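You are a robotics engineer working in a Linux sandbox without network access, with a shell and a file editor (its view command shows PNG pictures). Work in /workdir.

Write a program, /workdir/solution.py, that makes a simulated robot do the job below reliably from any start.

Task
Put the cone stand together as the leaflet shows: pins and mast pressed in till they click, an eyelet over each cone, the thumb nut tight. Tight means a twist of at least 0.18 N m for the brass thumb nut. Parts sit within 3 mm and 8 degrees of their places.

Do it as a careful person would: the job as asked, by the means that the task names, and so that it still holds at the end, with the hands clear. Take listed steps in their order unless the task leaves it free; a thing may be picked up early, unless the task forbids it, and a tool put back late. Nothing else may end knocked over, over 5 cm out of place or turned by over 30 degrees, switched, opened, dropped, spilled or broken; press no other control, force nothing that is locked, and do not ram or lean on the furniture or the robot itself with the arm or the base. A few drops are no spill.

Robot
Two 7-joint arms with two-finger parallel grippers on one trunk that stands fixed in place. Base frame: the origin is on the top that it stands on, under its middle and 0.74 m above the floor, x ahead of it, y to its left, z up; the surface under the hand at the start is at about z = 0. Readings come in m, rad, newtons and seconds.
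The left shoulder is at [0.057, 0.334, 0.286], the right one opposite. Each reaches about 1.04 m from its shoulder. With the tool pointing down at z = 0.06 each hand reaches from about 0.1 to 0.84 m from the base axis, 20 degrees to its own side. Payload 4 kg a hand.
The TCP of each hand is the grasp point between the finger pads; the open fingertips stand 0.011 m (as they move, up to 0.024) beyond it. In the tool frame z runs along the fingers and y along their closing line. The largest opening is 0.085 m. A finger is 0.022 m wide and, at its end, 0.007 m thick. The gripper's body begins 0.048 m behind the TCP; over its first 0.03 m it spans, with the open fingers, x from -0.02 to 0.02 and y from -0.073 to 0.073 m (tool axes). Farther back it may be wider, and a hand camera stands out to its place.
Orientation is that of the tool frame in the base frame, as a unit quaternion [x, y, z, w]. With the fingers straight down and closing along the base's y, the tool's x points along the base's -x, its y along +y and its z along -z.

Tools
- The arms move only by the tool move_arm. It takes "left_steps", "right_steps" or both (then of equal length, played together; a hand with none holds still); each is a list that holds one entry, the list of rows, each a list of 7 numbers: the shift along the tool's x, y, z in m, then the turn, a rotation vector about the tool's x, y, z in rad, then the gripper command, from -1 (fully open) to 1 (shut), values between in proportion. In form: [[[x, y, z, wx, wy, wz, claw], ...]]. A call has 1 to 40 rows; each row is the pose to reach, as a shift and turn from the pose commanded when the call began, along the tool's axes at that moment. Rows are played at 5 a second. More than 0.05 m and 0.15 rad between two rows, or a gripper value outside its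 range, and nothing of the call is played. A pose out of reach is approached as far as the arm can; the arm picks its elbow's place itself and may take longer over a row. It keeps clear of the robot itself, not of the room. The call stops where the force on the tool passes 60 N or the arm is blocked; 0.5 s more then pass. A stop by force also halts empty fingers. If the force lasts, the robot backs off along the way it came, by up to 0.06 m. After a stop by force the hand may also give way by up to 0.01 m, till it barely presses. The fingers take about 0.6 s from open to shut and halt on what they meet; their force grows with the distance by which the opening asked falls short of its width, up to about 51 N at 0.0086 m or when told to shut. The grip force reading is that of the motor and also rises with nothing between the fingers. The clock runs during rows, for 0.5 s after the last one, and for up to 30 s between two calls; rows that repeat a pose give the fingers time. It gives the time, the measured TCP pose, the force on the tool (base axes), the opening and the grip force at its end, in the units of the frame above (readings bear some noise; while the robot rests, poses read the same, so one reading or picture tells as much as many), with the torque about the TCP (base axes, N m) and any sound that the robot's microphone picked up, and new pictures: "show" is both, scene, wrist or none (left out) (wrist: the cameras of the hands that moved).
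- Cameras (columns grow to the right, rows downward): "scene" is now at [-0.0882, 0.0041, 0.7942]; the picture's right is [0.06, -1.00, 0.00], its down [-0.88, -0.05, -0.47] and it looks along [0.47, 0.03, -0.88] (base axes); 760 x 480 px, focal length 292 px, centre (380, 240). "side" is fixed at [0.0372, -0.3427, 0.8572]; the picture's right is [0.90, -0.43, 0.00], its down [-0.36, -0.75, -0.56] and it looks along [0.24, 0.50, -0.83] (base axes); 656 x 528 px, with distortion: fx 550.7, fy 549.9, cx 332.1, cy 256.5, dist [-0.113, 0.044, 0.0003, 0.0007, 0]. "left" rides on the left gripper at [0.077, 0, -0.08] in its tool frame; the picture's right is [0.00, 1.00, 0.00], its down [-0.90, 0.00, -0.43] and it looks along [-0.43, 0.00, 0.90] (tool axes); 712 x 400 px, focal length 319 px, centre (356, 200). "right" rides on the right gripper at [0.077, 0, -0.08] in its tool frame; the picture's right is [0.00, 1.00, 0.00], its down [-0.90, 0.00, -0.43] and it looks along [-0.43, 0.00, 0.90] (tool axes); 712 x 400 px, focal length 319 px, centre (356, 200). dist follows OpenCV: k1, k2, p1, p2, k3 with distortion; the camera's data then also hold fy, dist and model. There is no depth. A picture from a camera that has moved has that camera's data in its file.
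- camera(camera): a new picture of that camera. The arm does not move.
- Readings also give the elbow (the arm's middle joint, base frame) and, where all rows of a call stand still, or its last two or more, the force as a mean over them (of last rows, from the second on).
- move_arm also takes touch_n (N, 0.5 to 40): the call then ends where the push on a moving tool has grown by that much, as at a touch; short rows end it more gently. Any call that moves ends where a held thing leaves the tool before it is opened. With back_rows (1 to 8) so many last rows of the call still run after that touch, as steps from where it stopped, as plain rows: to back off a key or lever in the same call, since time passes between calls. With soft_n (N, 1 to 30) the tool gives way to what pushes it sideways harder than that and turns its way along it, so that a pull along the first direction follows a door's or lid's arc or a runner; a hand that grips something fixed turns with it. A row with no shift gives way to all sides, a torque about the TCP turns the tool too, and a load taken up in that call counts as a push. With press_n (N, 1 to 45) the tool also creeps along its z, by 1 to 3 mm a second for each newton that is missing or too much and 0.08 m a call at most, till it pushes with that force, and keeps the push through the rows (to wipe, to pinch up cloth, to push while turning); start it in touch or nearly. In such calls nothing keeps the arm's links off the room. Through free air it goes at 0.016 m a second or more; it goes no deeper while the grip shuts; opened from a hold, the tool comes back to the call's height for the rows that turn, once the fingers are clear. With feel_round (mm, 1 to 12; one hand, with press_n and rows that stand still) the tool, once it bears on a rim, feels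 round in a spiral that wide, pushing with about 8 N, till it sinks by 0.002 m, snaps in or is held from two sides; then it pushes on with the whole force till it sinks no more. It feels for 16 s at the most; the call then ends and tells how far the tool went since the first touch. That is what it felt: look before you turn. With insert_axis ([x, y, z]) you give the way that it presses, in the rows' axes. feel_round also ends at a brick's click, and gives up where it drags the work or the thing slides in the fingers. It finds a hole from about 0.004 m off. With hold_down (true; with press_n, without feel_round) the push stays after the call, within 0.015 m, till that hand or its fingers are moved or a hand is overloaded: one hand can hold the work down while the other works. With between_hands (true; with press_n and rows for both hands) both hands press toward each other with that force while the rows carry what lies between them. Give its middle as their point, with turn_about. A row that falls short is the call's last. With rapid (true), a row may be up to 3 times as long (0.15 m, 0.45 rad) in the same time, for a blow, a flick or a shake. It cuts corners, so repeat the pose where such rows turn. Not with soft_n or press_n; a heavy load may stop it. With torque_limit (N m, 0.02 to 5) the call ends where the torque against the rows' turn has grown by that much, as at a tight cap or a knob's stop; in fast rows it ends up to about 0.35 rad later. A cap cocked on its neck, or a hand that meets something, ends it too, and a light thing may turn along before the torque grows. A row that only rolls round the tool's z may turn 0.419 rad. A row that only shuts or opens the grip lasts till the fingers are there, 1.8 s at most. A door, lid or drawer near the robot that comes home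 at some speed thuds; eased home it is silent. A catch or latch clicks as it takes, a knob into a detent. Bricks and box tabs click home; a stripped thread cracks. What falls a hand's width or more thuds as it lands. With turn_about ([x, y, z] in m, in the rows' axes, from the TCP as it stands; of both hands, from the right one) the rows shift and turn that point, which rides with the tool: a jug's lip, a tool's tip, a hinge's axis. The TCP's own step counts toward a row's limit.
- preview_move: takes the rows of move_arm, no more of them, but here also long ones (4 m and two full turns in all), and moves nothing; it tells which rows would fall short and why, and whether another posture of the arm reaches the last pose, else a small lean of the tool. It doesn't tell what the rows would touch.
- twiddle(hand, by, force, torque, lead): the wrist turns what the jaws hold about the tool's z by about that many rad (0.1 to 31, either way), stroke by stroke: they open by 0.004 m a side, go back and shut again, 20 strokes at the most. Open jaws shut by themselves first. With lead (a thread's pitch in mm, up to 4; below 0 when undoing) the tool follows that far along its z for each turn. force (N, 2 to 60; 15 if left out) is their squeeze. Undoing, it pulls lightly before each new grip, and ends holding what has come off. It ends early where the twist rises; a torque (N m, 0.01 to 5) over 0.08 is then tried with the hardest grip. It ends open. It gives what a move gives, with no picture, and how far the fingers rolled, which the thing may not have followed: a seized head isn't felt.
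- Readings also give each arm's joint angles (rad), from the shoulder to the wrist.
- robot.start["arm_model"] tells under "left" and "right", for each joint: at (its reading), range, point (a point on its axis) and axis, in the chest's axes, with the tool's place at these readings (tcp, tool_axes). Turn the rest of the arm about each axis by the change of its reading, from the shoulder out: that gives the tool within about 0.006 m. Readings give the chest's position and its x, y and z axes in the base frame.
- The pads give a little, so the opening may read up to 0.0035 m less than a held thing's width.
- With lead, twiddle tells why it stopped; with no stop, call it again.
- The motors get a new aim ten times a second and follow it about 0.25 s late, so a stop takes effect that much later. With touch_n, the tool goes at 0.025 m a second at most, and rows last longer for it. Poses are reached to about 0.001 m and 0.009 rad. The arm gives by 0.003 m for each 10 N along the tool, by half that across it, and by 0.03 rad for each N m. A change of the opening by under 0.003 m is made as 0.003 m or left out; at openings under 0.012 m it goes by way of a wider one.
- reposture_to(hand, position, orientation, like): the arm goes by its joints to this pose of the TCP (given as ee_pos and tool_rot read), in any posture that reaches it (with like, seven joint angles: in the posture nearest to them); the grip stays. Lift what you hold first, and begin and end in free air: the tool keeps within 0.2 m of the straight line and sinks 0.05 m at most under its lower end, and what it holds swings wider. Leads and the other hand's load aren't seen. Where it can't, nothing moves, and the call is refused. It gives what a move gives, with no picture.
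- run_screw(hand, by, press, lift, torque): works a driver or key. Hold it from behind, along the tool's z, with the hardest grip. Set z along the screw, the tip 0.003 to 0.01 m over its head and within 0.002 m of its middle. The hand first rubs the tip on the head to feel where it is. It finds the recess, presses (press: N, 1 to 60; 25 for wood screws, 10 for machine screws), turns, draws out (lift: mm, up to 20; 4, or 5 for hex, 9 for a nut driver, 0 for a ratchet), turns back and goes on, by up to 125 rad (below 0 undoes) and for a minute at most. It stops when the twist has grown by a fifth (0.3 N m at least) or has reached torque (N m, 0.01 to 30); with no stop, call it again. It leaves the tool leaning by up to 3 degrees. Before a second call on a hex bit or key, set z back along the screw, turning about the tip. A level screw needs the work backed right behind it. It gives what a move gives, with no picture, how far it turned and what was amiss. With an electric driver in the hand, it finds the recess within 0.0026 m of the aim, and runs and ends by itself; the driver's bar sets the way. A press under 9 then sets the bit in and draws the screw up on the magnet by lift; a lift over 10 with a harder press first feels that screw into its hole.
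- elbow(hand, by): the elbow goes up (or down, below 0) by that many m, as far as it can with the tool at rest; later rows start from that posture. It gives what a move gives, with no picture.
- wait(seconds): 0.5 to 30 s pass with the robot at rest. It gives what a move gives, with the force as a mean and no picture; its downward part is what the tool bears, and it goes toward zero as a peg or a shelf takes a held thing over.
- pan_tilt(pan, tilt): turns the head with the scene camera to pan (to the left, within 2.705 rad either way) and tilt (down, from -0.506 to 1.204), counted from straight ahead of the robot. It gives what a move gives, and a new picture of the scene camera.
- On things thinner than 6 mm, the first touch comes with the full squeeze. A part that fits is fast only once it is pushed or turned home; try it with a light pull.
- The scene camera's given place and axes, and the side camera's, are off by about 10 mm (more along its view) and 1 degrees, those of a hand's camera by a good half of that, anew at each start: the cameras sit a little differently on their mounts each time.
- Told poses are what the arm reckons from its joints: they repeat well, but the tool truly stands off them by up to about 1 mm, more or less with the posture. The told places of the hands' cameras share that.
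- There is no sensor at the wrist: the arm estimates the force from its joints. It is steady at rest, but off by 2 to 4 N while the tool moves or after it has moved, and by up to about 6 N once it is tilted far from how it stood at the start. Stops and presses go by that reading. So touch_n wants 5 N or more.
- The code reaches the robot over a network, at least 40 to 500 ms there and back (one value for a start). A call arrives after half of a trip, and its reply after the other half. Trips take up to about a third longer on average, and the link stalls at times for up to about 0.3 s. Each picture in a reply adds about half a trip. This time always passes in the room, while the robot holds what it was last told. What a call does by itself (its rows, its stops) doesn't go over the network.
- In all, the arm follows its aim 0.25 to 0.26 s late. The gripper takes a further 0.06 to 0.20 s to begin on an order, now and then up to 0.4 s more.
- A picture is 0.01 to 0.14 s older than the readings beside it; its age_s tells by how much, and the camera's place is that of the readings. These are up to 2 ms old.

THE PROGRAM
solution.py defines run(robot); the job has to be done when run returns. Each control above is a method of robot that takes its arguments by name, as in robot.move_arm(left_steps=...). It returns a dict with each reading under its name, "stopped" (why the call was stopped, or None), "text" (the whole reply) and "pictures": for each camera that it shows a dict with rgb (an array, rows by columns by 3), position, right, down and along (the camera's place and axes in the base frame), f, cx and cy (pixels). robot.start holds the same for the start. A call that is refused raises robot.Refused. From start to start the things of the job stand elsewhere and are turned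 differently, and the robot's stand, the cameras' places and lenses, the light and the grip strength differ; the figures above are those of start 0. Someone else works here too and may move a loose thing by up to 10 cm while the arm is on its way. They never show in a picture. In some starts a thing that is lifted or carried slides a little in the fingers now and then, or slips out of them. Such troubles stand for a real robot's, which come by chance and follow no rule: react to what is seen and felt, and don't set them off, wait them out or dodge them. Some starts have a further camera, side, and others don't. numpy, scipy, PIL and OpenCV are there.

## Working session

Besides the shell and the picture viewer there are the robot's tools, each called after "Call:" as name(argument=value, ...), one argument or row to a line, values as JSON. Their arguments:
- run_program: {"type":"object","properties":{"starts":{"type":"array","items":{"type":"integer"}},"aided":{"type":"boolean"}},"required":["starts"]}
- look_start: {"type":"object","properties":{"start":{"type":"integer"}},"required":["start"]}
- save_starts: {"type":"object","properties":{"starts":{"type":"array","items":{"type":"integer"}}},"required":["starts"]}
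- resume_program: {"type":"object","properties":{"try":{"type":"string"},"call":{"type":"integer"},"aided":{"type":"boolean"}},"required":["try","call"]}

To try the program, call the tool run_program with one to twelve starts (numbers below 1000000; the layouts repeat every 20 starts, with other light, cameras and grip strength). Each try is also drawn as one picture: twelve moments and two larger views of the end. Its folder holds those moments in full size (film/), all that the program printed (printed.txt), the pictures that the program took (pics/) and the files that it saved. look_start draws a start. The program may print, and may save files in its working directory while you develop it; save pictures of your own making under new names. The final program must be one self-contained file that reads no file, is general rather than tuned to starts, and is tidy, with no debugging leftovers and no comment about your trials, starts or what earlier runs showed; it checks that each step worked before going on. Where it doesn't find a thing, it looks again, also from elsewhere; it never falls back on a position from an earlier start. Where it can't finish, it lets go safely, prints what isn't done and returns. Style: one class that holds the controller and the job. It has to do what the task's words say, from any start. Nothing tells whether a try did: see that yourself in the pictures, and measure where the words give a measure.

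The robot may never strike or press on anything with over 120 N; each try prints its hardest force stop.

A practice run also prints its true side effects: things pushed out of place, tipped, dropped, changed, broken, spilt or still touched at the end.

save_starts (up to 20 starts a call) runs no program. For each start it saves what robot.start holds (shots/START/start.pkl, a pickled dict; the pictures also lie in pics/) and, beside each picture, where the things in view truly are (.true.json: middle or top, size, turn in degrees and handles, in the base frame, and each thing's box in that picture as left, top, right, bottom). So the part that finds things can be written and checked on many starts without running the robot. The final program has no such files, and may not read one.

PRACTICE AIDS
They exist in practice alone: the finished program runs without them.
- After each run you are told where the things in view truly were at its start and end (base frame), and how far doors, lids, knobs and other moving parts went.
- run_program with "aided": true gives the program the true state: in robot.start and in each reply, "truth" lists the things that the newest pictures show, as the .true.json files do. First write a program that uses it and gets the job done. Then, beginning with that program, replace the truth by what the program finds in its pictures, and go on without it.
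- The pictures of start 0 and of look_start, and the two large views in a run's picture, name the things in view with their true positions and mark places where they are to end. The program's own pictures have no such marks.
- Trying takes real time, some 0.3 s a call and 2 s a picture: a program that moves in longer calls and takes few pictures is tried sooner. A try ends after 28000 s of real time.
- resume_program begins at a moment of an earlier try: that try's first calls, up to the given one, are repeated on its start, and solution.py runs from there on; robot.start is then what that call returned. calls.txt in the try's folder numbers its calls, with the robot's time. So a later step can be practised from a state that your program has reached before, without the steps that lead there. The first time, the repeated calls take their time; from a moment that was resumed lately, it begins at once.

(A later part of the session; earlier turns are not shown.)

```bash
cd /workdir && cat dev/e_motion.py dev/f_see.py
```

```text
class ConeStandJob:
    """Drives the robot and puts the cone stand together.

    `things` holds where each thing is: its pose on a carrier (the base, the block or a hand) or,
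    without one, in the robot's base frame. A step that goes wrong raises RuntimeError.
    """

    def __init__(self, robot):
        self.robot = robot
        self.state = dict(robot.start)
        self.arms = {hand: make_arm(robot.start, hand) for hand in HANDS}
        self.claw = {hand: -1.0 for hand in HANDS}
        self.aims = {}
        self.mounts = {}
        self.things = {name: Rec(on=None, pose=None, lost=True) for name in SOUGHT}
        self.things.update({name: Rec(on="block", pose=pose, lost=False) for name, pose in IN_BLOCK.items()})
        self.head_error = None
        self.table_end = 1.0
        self.decoys = []
        self.shunned = []
        self.done = []
        self.busy = None

    # ------------------------------------------------------------ the robot's controls

    def call(self, control, **arguments):
        try:
            reply = getattr(self.robot, control)(**arguments)
        except self.robot.Refused as refusal:
            raise RuntimeError(f"{control} was refused: {refusal}") from refusal
        self.state.update(reply)
        return reply

    def tool(self, hand):
        return frame(self.state[hand + "_ee_pos"], Rotation.from_quat(self.state[hand + "_tool_rot"]).as_rotvec())

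    def joints(self, hand):
        return np.array(self.state[hand + "_joint angles"])

    def play(self, hand, rows, **options):
        steps = [[[float(value) for value in (*row, self.claw[hand])] for row in rows]]
        return self.call("move_arm", **{hand + "_steps": steps}, **options)

    def set_fingers(self, hand, opening):
        claw = float(np.clip(1 - 2 * opening / FULL_OPENING, -1, 1))
        if claw != self.claw[hand]:
            self.claw[hand] = claw
            self.play(hand, np.zeros((2, 6)))

    def glide(self, hand, goal, step=0.02, **options):
        """Moves the tool straight to a pose. Rows count from the last aim, where that is known."""
        change = inverse(self.aims.pop(hand, self.tool(hand))) @ goal
        way = np.r_[change[:3, 3], turn_of(change)]
        count = int(np.clip(np.ceil(max(norm(way[:3]) / step, norm(way[3:]) / 0.08)), 1, 39))
        reply = self.play(hand, np.minimum(np.arange(1, count + 2) / count, 1)[:, None] * way, **options)
        if not reply["stopped"] and distance(self.tool(hand), goal) < 1.5 * MM:
            self.aims[hand] = goal
        self.check_load(hand)
        return reply

    def reach(self, hand, goal):
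        """Moves straight through free air, and makes sure that the tool got there."""
        for _ in range(3):
            if hand in self.aims and distance(self.aims[hand], goal) < 0.2 * MM:
                return
            if self.glide(hand, goal)["stopped"]:
                break
        if distance(self.tool(hand), goal) > 3 * MM:
            self.shunned.append((hand, goal))
            raise RuntimeError(f"the {hand} hand fell short of its aim")

    def press(self, hand, force, rows=np.zeros((8, 6)), **options):
        """Pushes straight down with that force; tells whether a click was heard."""
        self.aims.pop(hand, None)
        down = [float(value) for value in -self.tool(hand)[2, :3]]
        reply = self.play(hand, rows, press_n=force, insert_axis=down, **options)
        self.check_load(hand)
        return clicked(reply)

    # ------------------------------------------------------------ where things are

    def place_of(self, name):
        if name in HANDS:
            return self.tool(name)
        thing = self.things[name]
        return thing.pose if thing.on is None else self.place_of(thing.on) @ thing.pose

    def riders(self, carrier):
        return [name for name, thing in self.things.items() if thing.on == carrier]

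    def standing(self, without=()):
        """The body and pose of each thing whose place is known and that no hand holds."""
        return [(PARTS[name].body, self.place_of(name)) for name, thing in self.things.items()
                if name not in without and thing.on not in HANDS and not self.things[thing.on or name].lost]

    def walls(self):
        """The wall behind the leaflet, and the room beyond the table's right end."""
        leaflet = self.things["leaflet"]
        return [] if leaflet.lost else [(WALL, leaflet.pose), (SIDE_WALL, leaflet.pose @ frame((self.table_end, 0, 0)))]

    def check_load(self, hand):
        for name in self.riders(hand):
            if self.state[hand + "_width"] < 0.5 * PARTS[name].width:
                self.things[name] = Rec(on=None, pose=self.place_of(name), lost=True, seen_by=hand)
                raise RuntimeError(f"the {name} slipped out of the fingers")

    def tool_balls(self, hand, opening=None):
        """Spheres round a hand and what it holds, in the tool's frame."""
        spheres = [hand_balls(self.state[hand + "_width"] if opening is None else opening)]
        for name in self.riders(hand):
            points = carry(self.things[name].pose, PARTS[name].body.edges[::8, :3])
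            spheres.append(np.c_[points, np.full(len(points), 2 * MM)])
        return np.vstack(spheres)

    def gaps(self, hand, joints, riders, without=()):
        """For postures (n, 7), the gap to each thing in the room, to the robot and to the table."""
        spheres = arm_balls(self.arms[hand], joints, riders)
        bodies = [(HEAD_POST, np.eye(4)), *self.walls(), *self.standing(("leaflet", *without))]
        other = other_hand(hand)
        if other in without:
            idle = arm_balls(self.arms[other], np.zeros((1, 7)), riders)[:, :INNER_BALLS + 3]
        else:
            idle = arm_balls(self.arms[other], self.joints(other)[None], self.tool_balls(other))
        return np.column_stack([*[gap_to_body(spheres, *body) for body in bodies],
                                gap_between(spheres, idle) - 0.01,
                                gap_between(spheres[:, LINK_BALLS:], spheres[:, :INNER_BALLS]),
                                gap_to_body(spheres[:, INNER_BALLS:], TABLE, np.eye(4)) + 0.02])

    # ------------------------------------------------------------ choosing postures and ways

    def stance(self, hand, poses, riders, without=(), lifts=(0,), costs=0.0):
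        """Of these tool poses, the one that leaves most room on the way straight down to it."""
        arm, count = self.arms[hand], (len(SWIVELS), len(poses), len(lifts))
        goals = np.array([shifted(pose, lift * UP) for pose in poses for lift in lifts] * len(SWIVELS))
        joints, possible = solve(arm, goals, np.repeat(SWIVELS, len(poses) * len(lifts)))
        joints, usable = joints.reshape(*count, 7), possible.reshape(count).all(2)
        usable &= np.ptp(joints, axis=2).max(2) < 1.5
        usable &= [not any(h == hand and distance(pose, bad) < 0.03 + max(lifts) and distance(pose, bad, level=True) < 0.03
                           for h, bad in self.shunned) for pose in poses]
        if not usable.any():
            return Rec(cost=np.inf)
        gaps = self.gaps(hand, joints[usable].reshape(-1, 7), riders, without)
        gaps = gaps.reshape(usable.sum(), len(lifts), -1).min(1)
        cost = np.full(count[:2], np.inf)
        cost[usable] = np.where(gaps.min(1) > MM, 3 * (np.clip(1 - gaps / 0.03, 0, 1) ** 2).sum(1), np.inf)
        cost += (costs + 0.5 * np.abs(SWIVELS)[:, None] + 0.08 * np.abs(joints[:, :, 0] - self.joints(hand)).max(2)
                 + np.clip(np.abs(joints[:, :, 0, 6]) - 2.3, 0, 1) + 3 * np.clip(-0.2 - joints[..., 1].min(2), 0, 1)
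                 + 4 * np.clip(1.0 - joints[..., 3].min(2), 0, 1))
        swivel, best = np.unravel_index(cost.argmin(), cost.shape)
        return Rec(cost=cost.min(), hand=hand, index=best, pose=poses[best], swivel=SWIVELS[swivel],
                   joints=joints[swivel, best])

    def room_on_way(self, hand, first, last):
        """The least gap on each of these ways by the joints."""
        ways = first[:, None] + np.linspace(0, 1, 20)[:, None] * (last - first)[:, None]
        return self.gaps(hand, ways.reshape(-1, 7), self.tool_balls(hand)).reshape(len(ways), -1).min(1)

    def route(self, hand, goal, swivel):
        """A free way to a pose, as low as is safe: how far to rise first, and the postures to pass."""
        arm, now, lifts = self.arms[hand], self.joints(hand), np.array([0, 0.03, 0.06, 0.1, 0.14, 0.19])
        first, can_rise = solve(arm, np.array([shifted(self.tool(hand), lift * UP) for lift in lifts]), now[2], now)
        last, can_end = solve(arm, np.array([shifted(goal, lift * UP) for lift in lifts]), swivel)
        first[0], can_rise[0] = now, True
        up, down = np.nonzero(can_rise[:, None] & can_end)
        if len(up) == 0:
            return None
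        room = self.room_on_way(hand, first[up], last[down])
        best = np.argmin(lifts[up] + lifts[down] + 30 * np.clip(0.035 - room, 0, 1))
        way = Rec(rise=lifts[up[best]], drop=lifts[down[best]], postures=[last[down[best]]], room=room[best])
        if way.room < 0.025:
            ends = [np.flatnonzero(possible) for possible in (can_rise, can_end)]
            up, down = [end[np.argmax(np.minimum(self.gaps(hand, joints[end], self.tool_balls(hand)).min(1), 0.04))]
                        for end, joints in zip(ends, (first, last))]
            detours = (first[up] + last[down]) / 2 + np.array(
                [(swing, pitch, 0, bend, 0, -pitch - bend, roll * (last[down, 6] - first[up, 6]))
                 for swing in (0, 0.35, -0.35, 0.7, -0.7) for pitch, bend in ((0, 0), (-0.2, 0), (-0.3, 0.3), (0.15, -0.5))
                 for roll in (0, 0.5, -0.5)])
            detours = detours[(np.abs(detours) < arm.limits[:, 1] - 0.05).all(1) & (detours[:, 1] > -0.35)]
            if len(detours):
                room = np.minimum(self.room_on_way(hand, first[up] + 0 * detours, detours),
                                  self.room_on_way(hand, detours, last[down] + 0 * detours))
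                best = np.argmax(np.minimum(room, 0.035))
                if room[best] > way.room + 5 * MM:
                    way = Rec(rise=lifts[up], drop=lifts[down], postures=[detours[best], last[down]], room=room[best])
        return way if way.room > 4 * MM else None

    def travel(self, hand, goal, swivel):
        """Goes to a pose: straight up, across by the joints, and straight down."""
        way = self.route(hand, goal, swivel)
        if way is None:
            self.shunned.append((hand, goal))
            raise RuntimeError(f"the {hand} hand has no free way")
        if way.rise:
            self.reach(hand, shifted(self.tool(hand), way.rise * UP))
        for posture in way.postures:
            before = self.joints(hand)
            if not self.take_posture(hand, posture):
                self.shunned.append((hand, goal))
                self.take_posture(hand, before)
                raise RuntimeError(f"the {hand} arm met something on its way")
        self.reach(hand, goal)

    def take_posture(self, hand, posture):
        pose = unfold(self.arms[hand], posture[None])[2][0]
        self.aims.pop(hand, None)
        reply = self.call("reposture_to", hand=hand, position=pose[:3, 3].tolist(), like=posture.tolist(),
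                          orientation=Rotation.from_matrix(pose[:3, :3]).as_quat().tolist())
        if distance(self.tool(hand), pose) < 1.5 * MM:
            self.aims[hand] = pose
        self.check_load(hand)
        return not reply["stopped"]

    def make_room(self, hand, postures):
        """Takes the other arm out of the way of these postures, and of the way to them."""
        other, now, self.busy = other_hand(hand), self.joints(hand), hand
        ways = np.vstack([np.linspace(now, posture, 5) for posture in postures])
        needed = arm_balls(self.arms[hand], ways, hand_balls(FULL_OPENING)[::3]).reshape(1, -1, 4)
        arm, riders = self.arms[other], self.tool_balls(other)
        if gap_between(arm_balls(arm, self.joints(other)[None], riders)[:, INNER_BALLS:], needed)[0] > 0.09:
            return
        shoulder = arm.points[0]
        poses = np.array([upright((shoulder[0] + x, shoulder[1] + y, z), yaw) @ TOOL_DOWN
                          for x, y in RESTING_PLACES[other] for z in (0.34, 0.42) for yaw in np.arange(6) * np.pi / 3])
        room = gap_between(arm_balls(arm, solve(arm, poses, 0)[0], riders)[:, INNER_BALLS:], needed)
        rest = self.stance(other, poses, riders, costs=20 * np.clip(0.16 - room, 0, 1))
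        if rest.cost < np.inf:
            self.travel(other, rest.pose, rest.swivel)

    # ------------------------------------------------------------ seeing

    def view_of(self, camera, picture):
        """A picture, screened where the robot itself stands in it."""
        view = make_view(picture)
        view.camera, view.pose = camera, view.told @ self.mounts.get(camera, np.eye(4))
        view.doubt = np.repeat([0.3 * MM, 0.001] if camera in self.mounts else [8 * MM, 0.015], 3)
        solids = [solid.corners for solid in HEAD_POST.solids[:3]]
        for hand in HANDS:
            opening = self.state[hand + "_width"]
            spheres = arm_balls(self.arms[hand], self.joints(hand)[None], hand_balls(opening))[0]
            solids += ball_solids(spheres[:LINK_BALLS - 3] if hand == camera else spheres)
            solids += [carry(self.tool(hand), corners) for corners in finger_solids(opening)]
        view = screened(view, solids, 1 if camera in self.mounts else 4 if camera == "scene" else 10)
        if camera == "scene" and self.head_error is not None:
            view.pose = shifted(view.pose, self.head_error)
        return view

    def look(self, camera):
        return self.view_of(camera, self.call("camera", camera=camera)["pictures"][camera])

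    def body_of(self, name):
        """A thing with all that rides on it. The pins in the block tell which way round it lies."""
        riders = [moved(PARTS[rider].body, self.things[rider].pose) for rider in self.riders(name)]
        body = joined(PARTS[name].body, riders)
        if name == "block":
            body.marks = body.marks + [group for rider in riders for group in rider.marks[:1]]
        return body

    def past_loads(self, view):
        """The view, screened where the hands hold something."""
        return screened(view, [carry(self.place_of(name), solid.corners) for hand in HANDS for name in self.riders(hand)
                               for solid in PARTS[name].body.solids], 3)

    def open_places(self, name, camera, step, around, radius):
        """Places on the table, near a point, that no other thing takes up."""
        places = np.stack(np.meshgrid(np.arange(-0.15, 0.8, step), np.arange(-0.85, 0.7, step), [0]), -1).reshape(-1, 3)
        places = places[norm(places - around) < radius]
        for place in [place for decoy, place in self.decoys if decoy == name and camera == "scene"]:
            places = places[norm(places[:, :2] - place[:2]) > 0.02]
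        spheres = np.c_[places + 8 * MM * UP, np.zeros(len(places))][:, None]
        for body, pose in self.standing((name, *self.riders(name))) + self.walls()[:name != "leaflet"]:
            spheres = spheres[gap_to_body(spheres, body, pose) > 2 * MM]
        return spheres[:, 0, :3] * [1, 1, 0]

    def locate(self, name, view, radius):
        """The best fit of a thing in the picture, within `radius` of where it was last; None without a good one."""
        part, thing, body, view = PARTS[name], self.things[name], self.body_of(name), self.past_loads(view)
        fits = []
        if not thing.lost:
            fit = fit_on_table(view, body, thing.pose, 5 * MM)
            if fit.support > 0.55 and fit.colour > 0.15 and fit.share > 0.12:
                if fit.support > 0.7:
                    return fit
                fits.append(changed(fit, score=fit.score + 0.1))
        last = next((pose for pose in (thing.pose, self.things["base"].pose) if pose is not None), frame((0.25, 0, 0)))
        step = np.clip(body.radius / 14, 4 * MM, 0.014)
        span = np.pi / 2 if thing.pose is not None else np.pi / part.sides
        yaws = [0] if part.sides == ROUND else heading(last) + np.arange(-span, span, 1.3 * step / body.radius)
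        places = self.open_places(name, view.camera, step, last[:3, 3] * [1, 1, 0], radius)
        for guess in best_poses(view, body, [upright((0, 0, 0), yaw) for yaw in yaws], places, 4):
            fit = fit_on_table(view, body, guess, 1.5 * step)
            if fit.support > 0.55 and fit.score > 0.33 and fit.share > 0.3:
                fits.append(fit)
        return max(fits, key=lambda fit: fit.score - 0.6 * norm(fit.pose[:2, 3] - last[:2, 3]), default=None)

    def note(self, name, fit):
        """Keeps a thing's place. The first that a hand sees shows how far off the head's camera is."""
        thing, camera = self.things[name], fit.view.camera
        if camera in HANDS and self.head_error is None and not thing.lost and name != "leaflet":
            self.head_error = fit.pose[:3, 3] - thing.pose[:3, 3]
            for other in self.things.values():
                if other.on is None and not other.lost:
                    other.pose = shifted(other.pose, self.head_error)
        self.things[name] = Rec(on=None, pose=fit.pose, lost=False, seen_by=camera)

    def search(self, name, view):
        """Looks for a lost thing all over a picture."""
        fit = self.locate(name, view, 0.7)
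        if fit is not None:
            self.note(name, fit)
        return fit is not None

    def spot(self, name, view):
        """Measures a thing, or its carrier, that a hand's picture should show; gives the fit, or None if it is gone."""
        name = self.things[name].on or name
        thing, fit = self.things[name], self.locate(name, view, 0.16)
        if fit is None:
            thing.lost = True
            if thing.seen_by == "scene":
                self.decoys.append((name, thing.pose[:3, 3]))
        else:
            self.note(name, fit)
        self.refresh(view, name)
        return fit

    def refresh(self, view, but=None):
        """Measures anew whatever stands in plain view of a hand."""
        for name, thing in self.things.items():
            if name != but and thing.on is None and not thing.lost:
                pixels = project(view, carry(thing.pose, PARTS[name].body.edges[:, :3]))
                if sample(view.free, pixels).mean() > (0.2 if name == "leaflet" else 0.7):
                    fit = self.locate(name, view, 0.05 if name == "leaflet" else 0.13)
                    if fit is not None:
                        self.note(name, fit)

    def measure_table(self, view):
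        """Finds how far the table is seen to reach on the leaflet's right; it reaches past the right arm."""
        along = np.arange(0.25, 1.0, 0.01)
        points = np.stack(np.meshgrid(along, np.arange(-0.4, 0.05, 0.01), [0], indexing="ij"), -1)[:, :, 0]
        pixels = project(view, carry(self.place_of("leaflet"), points))
        seen = (sample(view.likeness["table"] * view.free, pixels) > 0.5).sum(1) > 5
        arm = arm_balls(self.arms["right"], self.joints("right")[None], hand_balls(0))[0]
        self.table_end = along[seen].max(initial=carry(inverse(self.place_of("leaflet")), arm[:, :3])[:, 0].max() + 0.12)

    def adjust_mount(self, hand, fits):
        """Finds the seat of the hand's camera that makes these fits of the base agree."""
        seen = [project(fit.view, carry(fit.pose, BASE.corners)) for fit in fits]

        def guess(values):
            return ([changed(fit.view, pose=fit.view.told @ frame(values[:3], values[3:6])) for fit in fits],
                    fits[-1].pose @ upright((*values[6:8], 0), values[8]))

        def errors(values):
            views, base = guess(values)
            misses = [project(view, carry(base, BASE.corners)) - pixels for view, pixels in zip(views, seen)]
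            return np.r_[np.ravel(misses) / 8, values[:6] / views[0].doubt]

        views, base = guess(least_squares(errors, np.zeros(9)).x)
        fit = fit_edges(views, self.body_of("base"), base, [0.01, 0.01, 0, 0, 0, 0.1], views[0].doubt, [5, 3.5, 3, 2, 1.5, 1.5])
        if fit.support < 0.55:
            raise RuntimeError(f"the {hand} hand's views of the base don't agree")
        self.mounts[hand] = inverse(views[0].told) @ views[0].pose @ fit.mount
        self.things["base"].pose = fit.pose

    def measure_load(self, name, view):
        """Measures how the part sits in the fingers, where it may have slid or turned."""
        thing = self.things[name]
        tool = self.tool(thing.on)
        view, body, fits = changed(view, pose=inverse(tool) @ view.pose), moved(PARTS[name].body, thing.pose), []
        for shift, turn, merit in ((0.4 * MM, 0.005, 0.05), (3 * MM, 0.05, 0.0)):
            for slide in np.arange(-4, 29, 4) * MM:
                fit = fit_edges([view], body, frame(-slide * tool[2, :3]), [shift, 0.3 * MM, 2 * MM, 0.004, turn, 0.004],
                                view.doubt, [9, 7, 5, 3, 2, 1.5, 1.5])
                fits.append(changed(fit, score=fit.support + merit - 3 * norm(fit.pose[:3, 3])))
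        best = max(fits, key=lambda fit: fit.score)
        if best.support > 0.5:
            thing.pose = best.pose @ thing.pose
        return best

    def measure_seated(self, name, view):
        """The fit of a part near its place on the base, at the height where it shows best."""
        others = [(body, pose) for body, pose in self.standing((name,)) if name == "mast" and body is BASE]
        seat = self.seat_of(name)
        body = joined(PARTS[name].body, [changed(moved(body, inverse(seat) @ pose), edges=body.edges[:0]) for body, pose in others])
        fits = [fit_edges([view], body, shifted(seat, rise * UP), [0.5 * MM, 0.5 * MM, 3 * MM, 0.01, 0.01, 0.05], view.doubt,
                          [6, 4, 3, 2, 1.5, 1.5]) for rise in np.arange(0, 13, 4) * MM]
        return max(fits, key=lambda fit: fit.support - 3 * fit.pose[2, 3])
```

```bash
cd /workdir && cat dev/f_look.py dev/g_job.py dev/tail_dev.py
```

```text
    # ------------------------------------------------------------ looking for things

    def survey(self):
        """Finds every thing in the pictures of the start, and looks round for those that they miss."""
        views = {camera: self.view_of(camera, self.robot.start["pictures"][camera]) for camera in ("scene", *HANDS)}
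        for name in SOUGHT:
            self.search(name, views["scene"])
        self.find("leaflet")
        self.measure_table(views["scene"])
        for hand in HANDS:
            self.refresh(views[hand])
        for name in SOUGHT:
            self.find(name)

    def lookouts(self, near):
        """Pictures from elsewhere: the head's, then the hands' from above, those nearest to a place first."""
        yield self.look("scene")
        if self.things["leaflet"].lost:
            pan, tilt = self.state["head pan, tilt"]
            for turn, nod in ((0, -0.3), (-0.5, -0.1), (0.5, -0.1), (0, 0)):
                yield self.view_of("scene", self.call("pan_tilt", pan=pan + turn, tilt=tilt + nod)["pictures"]["scene"])
            return
        places = carry(self.place_of("leaflet"), [(x, y, 0) for x in (0, 0.2, -0.2, 0.36, -0.36) for y in (-0.24, -0.4)])
        if near is not None:
            places = [near, near, *sorted(places, key=lambda place: norm(place - near))]
        hands = [hand for hand in HANDS if not self.riders(other_hand(hand))]
        last = None
        for place in places:
            poses = np.array([upright((*(place[:2] + offset), 0.28), yaw) @ TOOL_DOWN
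                              for offset in ((0, 0), (0.08, 0)) for yaw in np.arange(12) * np.pi / 6])
            costs = np.array([2.0 * (last is not None and distance(pose, last) < 0.12) + 10 * norm(pose[:2, 3] - place[:2])
                              for pose in poses])
            plan = min((self.stance(hand, poses, self.tool_balls(hand), (other_hand(hand),), costs=costs) for hand in hands),
                       key=lambda plan: plan.cost)
            if plan.cost < np.inf:
                try:
                    self.make_room(plan.hand, [plan.joints[0]])
                    self.travel(plan.hand, plan.pose, plan.swivel)
                except RuntimeError as trouble:
                    print(f"Can't look from there: {trouble}.")
                    continue
                last = plan.pose
                yield self.look(plan.hand)
                yield self.look("scene")

    def find(self, name):
        """Makes sure that the place of the thing, or of its carrier, is known."""
        name = self.things[name].on or name
        thing = self.things[name]
        if thing.lost:
            for view in self.lookouts(None if thing.pose is None else thing.pose[:3, 3]):
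                if self.search(name, view):
                    return
            raise RuntimeError(f"the {name} isn't to be seen")

    def calibrate(self, hand):
        """Learns how the hand's camera really sits, from views of the base all round."""
        self.set_fingers(hand, FULL_OPENING)
        fits = []
        rolls = np.array([2.3, 0.8, -0.8, -2.3]) * (1 if self.joints(hand)[6] > 0 else -1)
        for roll, wanted, aside in zip(rolls, (0.25, 0.13, 0.21, 0.13), (0, 0.03, -0.04, -0.02)):
            self.find("base")
            poses = np.array([upright((*self.place_of("base")[:2, 3], height), yaw) @ TOOL_DOWN @ frame((0, aside, 0))
                              for height in (0.13, 0.17, 0.21, 0.25) for yaw in np.arange(18) * np.pi / 9])
            costs = np.abs(solve(self.arms[hand], poses, 0)[0][:, 6] - roll) + 10 * np.abs(poses[:, 2, 3] - wanted)
            plan = self.stance(hand, poses, self.tool_balls(hand), (other_hand(hand),), costs=costs)
            if plan.cost == np.inf:
                raise RuntimeError(f"the {hand} hand can't get over the base")
            self.make_room(hand, [plan.joints[0]])
            self.travel(hand, plan.pose, plan.swivel)
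            fits.append(self.spot("base", self.look(hand)))
            if fits[-1] is None or distance(fits[0].pose, fits[-1].pose) > 0.035:
                return
        self.adjust_mount(hand, fits)

    # ------------------------------------------------------------ taking a part

    def seat_of(self, name):
        return self.place_of("base") @ STEPS[name].seat

    def seat_stance(self, hand, name, grip):
        """The best way for a hand with this grip to put the part in its place."""
        part, turns = STEPS[name], turns_of(self.seat_of(name), STEPS[name].sides)
        rise = part.entry - part.seat[2, 3] + 0.04
        poses = np.array([turn @ grip for turn in turns])
        costs = -0.6 * np.clip(((self.place_of("base")[:3, 3] - poses[:, :3, 3]) * poses[:, :3, 0]).sum(1) / 0.055, -1, 0)
        if name == "thumb nut":
            costs = np.abs(solve(self.arms[hand], poses, 0)[0][:, 6] - 1.0 * self.arms[hand].axes[6, 2])
        return self.stance(hand, poses, hand_balls(part.opening), (name, other_hand(hand)), (0, rise / 2, max(rise, 0.09)), costs)

    def choose_grasp(self, name):
        """The hand and the grip that suit both the place where the part is and where it goes."""
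        part, plans = STEPS[name], []
        for tilt in (0, 0.25, -0.25, 0.5, -0.5):
            grip = grip_of(part, tilt)
            for hand in HANDS:
                plan = self.stance(hand, [turn @ grip for turn in turns_of(self.place_of(name), part.sides)],
                                   hand_balls(part.opening), (name, other_hand(hand)), (0, 0.03, 0.07, 0.12))
                if plan.cost < np.inf:
                    plan.grip, plan.seat = grip, self.seat_stance(hand, name, grip)
                    plan.cost += plan.seat.cost + 20 * abs(tilt) + 1.5 * (hand not in self.mounts) + 1.0 * (hand != self.busy)
                    plans.append(plan)
            if min((plan.cost for plan in plans), default=np.inf) < 4:
                break
        best = min(plans, key=lambda plan: plan.cost, default=Rec(cost=np.inf))
        if best.cost == np.inf:
            raise RuntimeError(f"neither hand can take the {name} and fit it")
        return best

    def close_in(self, name, plan):
        """Comes down over the part, looking on the way. Gives the grasp, or None if the part isn't there."""
        hand, part, grasp = plan.hand, STEPS[name], plan.pose
        self.set_fingers(hand, part.opening)
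        self.travel(hand, shifted(grasp, 0.12 * UP), plan.swivel)
        clear = max(part.body.corners[:, 2].max() - part.tips + 0.012, 0.035)
        for lift in (clear, clear):
            if self.spot(name, self.look(hand)) is None:
                return None
            grasp = min((turn @ plan.grip for turn in turns_of(self.place_of(name), part.sides)),
                        key=lambda pose: distance(pose, plan.pose))
            if distance(grasp, plan.pose) > 0.02:
                return None
            self.reach(hand, shifted(grasp, lift * UP))
        return grasp

    def pick(self, name):
        part = STEPS[name]
        for _ in range(6):
            self.find(name)
            plan = self.choose_grasp(name)
            hand = plan.hand
            self.make_room(hand, [*plan.joints[[0, -1]], *plan.seat.joints[[0, -1]]])
            if hand not in self.mounts:
                self.calibrate(hand)
                continue
            grasp = self.close_in(name, plan)
            if grasp is not None:
                break
        else:
            raise RuntimeError(f"the {name} is never where it was seen")
        self.lower(hand, grasp)
        if distance(self.tool(hand), grasp) > 3 * MM:
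            raise RuntimeError(f"the fingers met something on their way to the {name}")
        self.set_fingers(hand, 0)
        if abs(self.state[hand + "_width"] - part.width) > 3 * MM:
            raise RuntimeError(f"the fingers didn't close on the {name}")
        inside = inverse(self.tool(hand)) @ self.place_of(name)
        inside[1, 3] = 0
        self.things[name] = Rec(on=hand, pose=inside, lost=False)
        self.glide(hand, shifted(self.tool(hand), 0.055 * UP), 0.01)
        return hand

    def lower(self, hand, goal):
        """Goes down to a pose slowly, and stops at a touch."""
        for _ in range(3):
            reply = self.glide(hand, goal, 4 * MM, touch_n=10)
            if not reply["stopped"] or reply[hand + "_contact_force"][2] > 4:
                return

    # ------------------------------------------------------------ fitting a part

    def line_up(self, hand, name):
        """Brings the held part to just over its place, measuring both in the hand's camera."""
        part = STEPS[name]
        for _ in range(4):
            self.find("base")
            plan = self.seat_stance(hand, name, inverse(self.things[name].pose))
            if plan.cost == np.inf:
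                raise RuntimeError(f"the {hand} hand can't bring the {name} to its place")
            self.make_room(hand, plan.joints[[0, -1]])
            rise = part.entry - part.seat[2, 3]
            self.travel(hand, shifted(plan.pose, (rise + 0.04) * UP), plan.swivel)
            for attempt in range(5):
                view = self.look(hand)
                self.measure_load(name, view)
                if self.spot("base", view) is None:
                    break
                goal = min((turn @ inverse(self.things[name].pose) for turn in turns_of(self.seat_of(name), part.sides)),
                           key=lambda pose: distance(pose, plan.pose))
                if distance(goal, plan.pose) > 0.04:
                    break
                goal = shifted(goal, (rise + 7 * MM) * UP)
                near = attempt > 0 and distance(self.tool(hand), goal) < 2 * MM
                self.reach(hand, goal)
                if near:
                    return
        raise RuntimeError(f"the {name} couldn't be lined up with its place")

    def height_over_seat(self, name):
        return self.place_of(name)[2, 3] - STEPS[name].seat[2, 3]

    def sink(self, hand, force):
        """Lets the held part down till it bears; tells whether a click was heard."""
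        for _ in range(10):
            before = self.tool(hand)[2, 3]
            if self.press(hand, force):
                return True
            if before - self.tool(hand)[2, 3] < 0.7 * MM:
                break
        return False

    def stir(self, hand, radius):
        """Presses lightly while circling, so that a part that is caught on an edge drops in."""
        angle = np.linspace(0, 6 * np.pi, 36)
        level = radius * np.sin(angle / 6)[:, None] * np.c_[np.cos(angle), np.sin(angle), 0 * angle]
        return self.press(hand, 6, np.c_[level @ self.tool(hand)[:3, :3], np.zeros((36, 3))])

    def set_in(self, hand, name):
        """Gets the lined-up part into or onto its counterpart; tells whether it clicked already."""
        part = STEPS[name]
        depth = part.entry - part.seat[2, 3]
        inside = {"guide bar": 2.5 * MM, "thumb nut": depth + MM}.get(name, depth - 3.5 * MM)
        force = 16 if part.clicks else 7
        if depth > 0.03:
            self.lower(hand, shifted(self.tool(hand), (2 * MM - self.height_over_seat(name)) * UP))
        heard = self.sink(hand, 7) or (part.clicks and self.sink(hand, force))
        for radius in (1.2 * MM, 2.5 * MM):
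            if not heard and self.height_over_seat(name) > inside:
                heard = self.stir(hand, radius) or self.sink(hand, force)
        if not heard and self.height_over_seat(name) > inside:
            heard = self.press(hand, 10, np.zeros((2, 6)), feel_round=5) or self.sink(hand, force)
        if not heard and self.height_over_seat(name) > inside:
            raise RuntimeError(f"the {name} doesn't go in")
        return heard

    def press_home(self, hand):
        """Presses harder and harder till the click; tells whether it came."""
        if any(self.sink(hand, force) for force in (30, 45)):
            return True
        self.press(hand, 45, np.zeros((3, 6)))
        return clicked(self.glide(hand, shifted(self.tool(hand), -0.022 * UP), MM))

    def let_go(self, hand, name):
        """Opens the fingers and takes them up clear of the part."""
        part = STEPS[name]
        self.things[name] = Rec(on=None, pose=self.place_of(name), lost=False, seen_by=hand)
        self.set_fingers(hand, part.opening)
        self.reach(hand, shifted(self.tool(hand), (part.body.corners[:, 2].max() - part.tips + 0.025) * UP))

    def screw_down(self, hand):
        """Runs the nut down its stud and tightens it; gives the largest twist that was felt."""
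        self.things["thumb nut"] = Rec(on="base", pose=STEPS["thumb nut"].seat, lost=False)
        self.aims.pop(hand, None)
        for _ in range(6):
            if "twist" in (self.call("twiddle", hand=hand, by=31, force=25, torque=0.25, lead=1.0)["stopped"] or ""):
                break
        twists, opening = [], STEPS["thumb nut"].width + 0.01
        self.set_fingers(hand, opening)
        stroke = np.linspace(0, 1, 13)[1:, None] * [0, 0, 0, 0, 0, 0.7]
        if self.joints(hand)[6] * self.arms[hand].axes[6, 2] < -1.9:
            self.play(hand, -stroke[3::4])
        while len(twists) < 2 or (max(twists) < 0.22 and len(twists) < 6):
            self.set_fingers(hand, 0)
            loaded = self.play(hand, stroke)[hand + "_moment"][2]
            self.set_fingers(hand, opening)
            twists.append(loaded - self.state[hand + "_moment"][2])
            self.play(hand, -stroke[3::4])
        return max(twists)

    def confirm(self, name, hand):
        """Checks in a picture that the part sits in its place."""
        view = self.look(hand)
        self.things[name] = Rec(on="base", pose=STEPS[name].seat, lost=False)
        self.spot("base", view)
        fit = self.measure_seated(name, view)
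        print(name, hand, f"sup {fit.support:.2f}", ((fit.pose[:3, 3] - self.seat_of(name)[:3, 3]) * 1e3).round(1), "t", self.state["time"], file=self.robot.log)

    def fit(self, name):
        part = STEPS[name]
        hand = self.things[name].on if self.things[name].on in HANDS else self.pick(name)
        self.line_up(hand, name)
        heard = self.set_in(hand, name)
        if part.clicks and not heard:
            heard = self.press_home(hand)
            if not heard:
                print(name, "NO CLICK")
        if part.clicks:
            self.press(hand, 3)
        if name == "thumb nut":
            print("twist", round(self.screw_down(hand), 2), "t", self.state["time"])
        self.let_go(hand, name)
        self.confirm(name, hand)

    def back_off(self):
        """After a step that went wrong: takes the hand that was at work up into free air."""
        hand = self.busy
        if not self.riders(hand) and self.state[hand + "_width"] < 0.03:
            self.set_fingers(hand, 0.03)
        self.glide(hand, shifted(self.tool(hand), 0.05 * UP), 0.01)

    def run(self):
        self.survey()
        for name in STEPS:
            for attempt in range(4):
                try:
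                    self.fit(name)
                    break
                except RuntimeError as trouble:
                    print(f"{name}: {trouble}.", "call", self.robot.k)
                    if attempt == 3:
                        raise
                    self.back_off()
            self.done.append(name)


import pickle, sys, time, traceback


class Spy:
    """Development only: logs calls and saves pictures."""
    def __init__(self, robot):
        self.r, self.start, self.Refused, self.n, self.k = robot, robot.start, robot.Refused, 0, 0
        self.log = open("log.txt", "w", buffering=1)
        self.job = None
        self.cpu = time.process_time()

    def stack(self):
        return [f.name for f in traceback.extract_stack() if f.name not in ("run", "call", "wrapped", "stack", "<module>", "play", "<genexpr>", "_run_code", "_run_module_as_main", "fit")][-5:]

    def __getattr__(self, name):
        def wrapped(**kw):
            self.k += 1
            cpu = time.process_time() - self.cpu
            try:
                rep = getattr(self.r, name)(**kw)
            except self.Refused as e:
                print(self.k, name, "REFUSED", e, kw, file=self.log)
                raise
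            self.cpu = time.process_time()
            st = "/".join(self.stack())
            if name in ("camera", "pan_tilt"):
                cam = kw.get("camera", "scene")
                self.n += 1
                pic = dict(rep["pictures"][cam])
                pic["rgb"] = cv2.imencode(".png", np.ascontiguousarray(pic["rgb"], np.uint8))[1]
                job = self.job
                pickle.dump(dict(pic=pic, camera=cam, state={k: v for k, v in job.state.items() if k not in ("pictures", "truth", "text")},
                                 truth=rep.get("truth"), tag=st, things={k: vars(v) for k, v in job.things.items()}, mounts=job.mounts, extra=dict(head_error=job.head_error, table_end=job.table_end), done=job.done, call=self.k),
                            open(f"shot{self.n:03d}.pkl", "wb"))
                print(self.k, f"cpu {cpu:.1f} shot", self.n, cam, st, file=self.log)
                return rep
            h = kw.get("hand") or ("left" if "left_steps" in kw else "right")
            opts = {k: v for k, v in kw.items() if k in ("press_n", "touch_n", "feel_round")}
            extra = [l for l in rep["text"].splitlines() if not l.startswith(("left", "right", "chest", "head", "time", "pictures", "truth"))]
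            like = ""
            if "like" in kw:
                like = f"dq {np.abs(np.array(kw['like']) - rep[h + '_joint angles']).max():.2f} q {rep[h + '_joint angles']}"
            print(self.k, f"t {rep['time']:.0f} cpu {cpu:.1f}", st, name, h[0], opts or "", rep[h + "_ee_pos"], "w", rep[h + "_width"], "F", rep[h + "_contact_force"], "Mz", rep[h + "_moment"][2], like, " | ".join(extra)[:260], file=self.log)
            return rep
        return wrapped


def run(robot):
    spy = Spy(robot)
    pickle.dump({k: v for k, v in robot.start.items()}, open("start.pkl", "wb"))
    spy.job = ConeStandJob(spy)
    try:
        spy.job.run()
    except RuntimeError as e:
        print("FAILED", e, "t", spy.job.state["time"], "call", spy.k)
        for cam in ("scene", "left", "right"):
            spy.camera(camera=cam)
```

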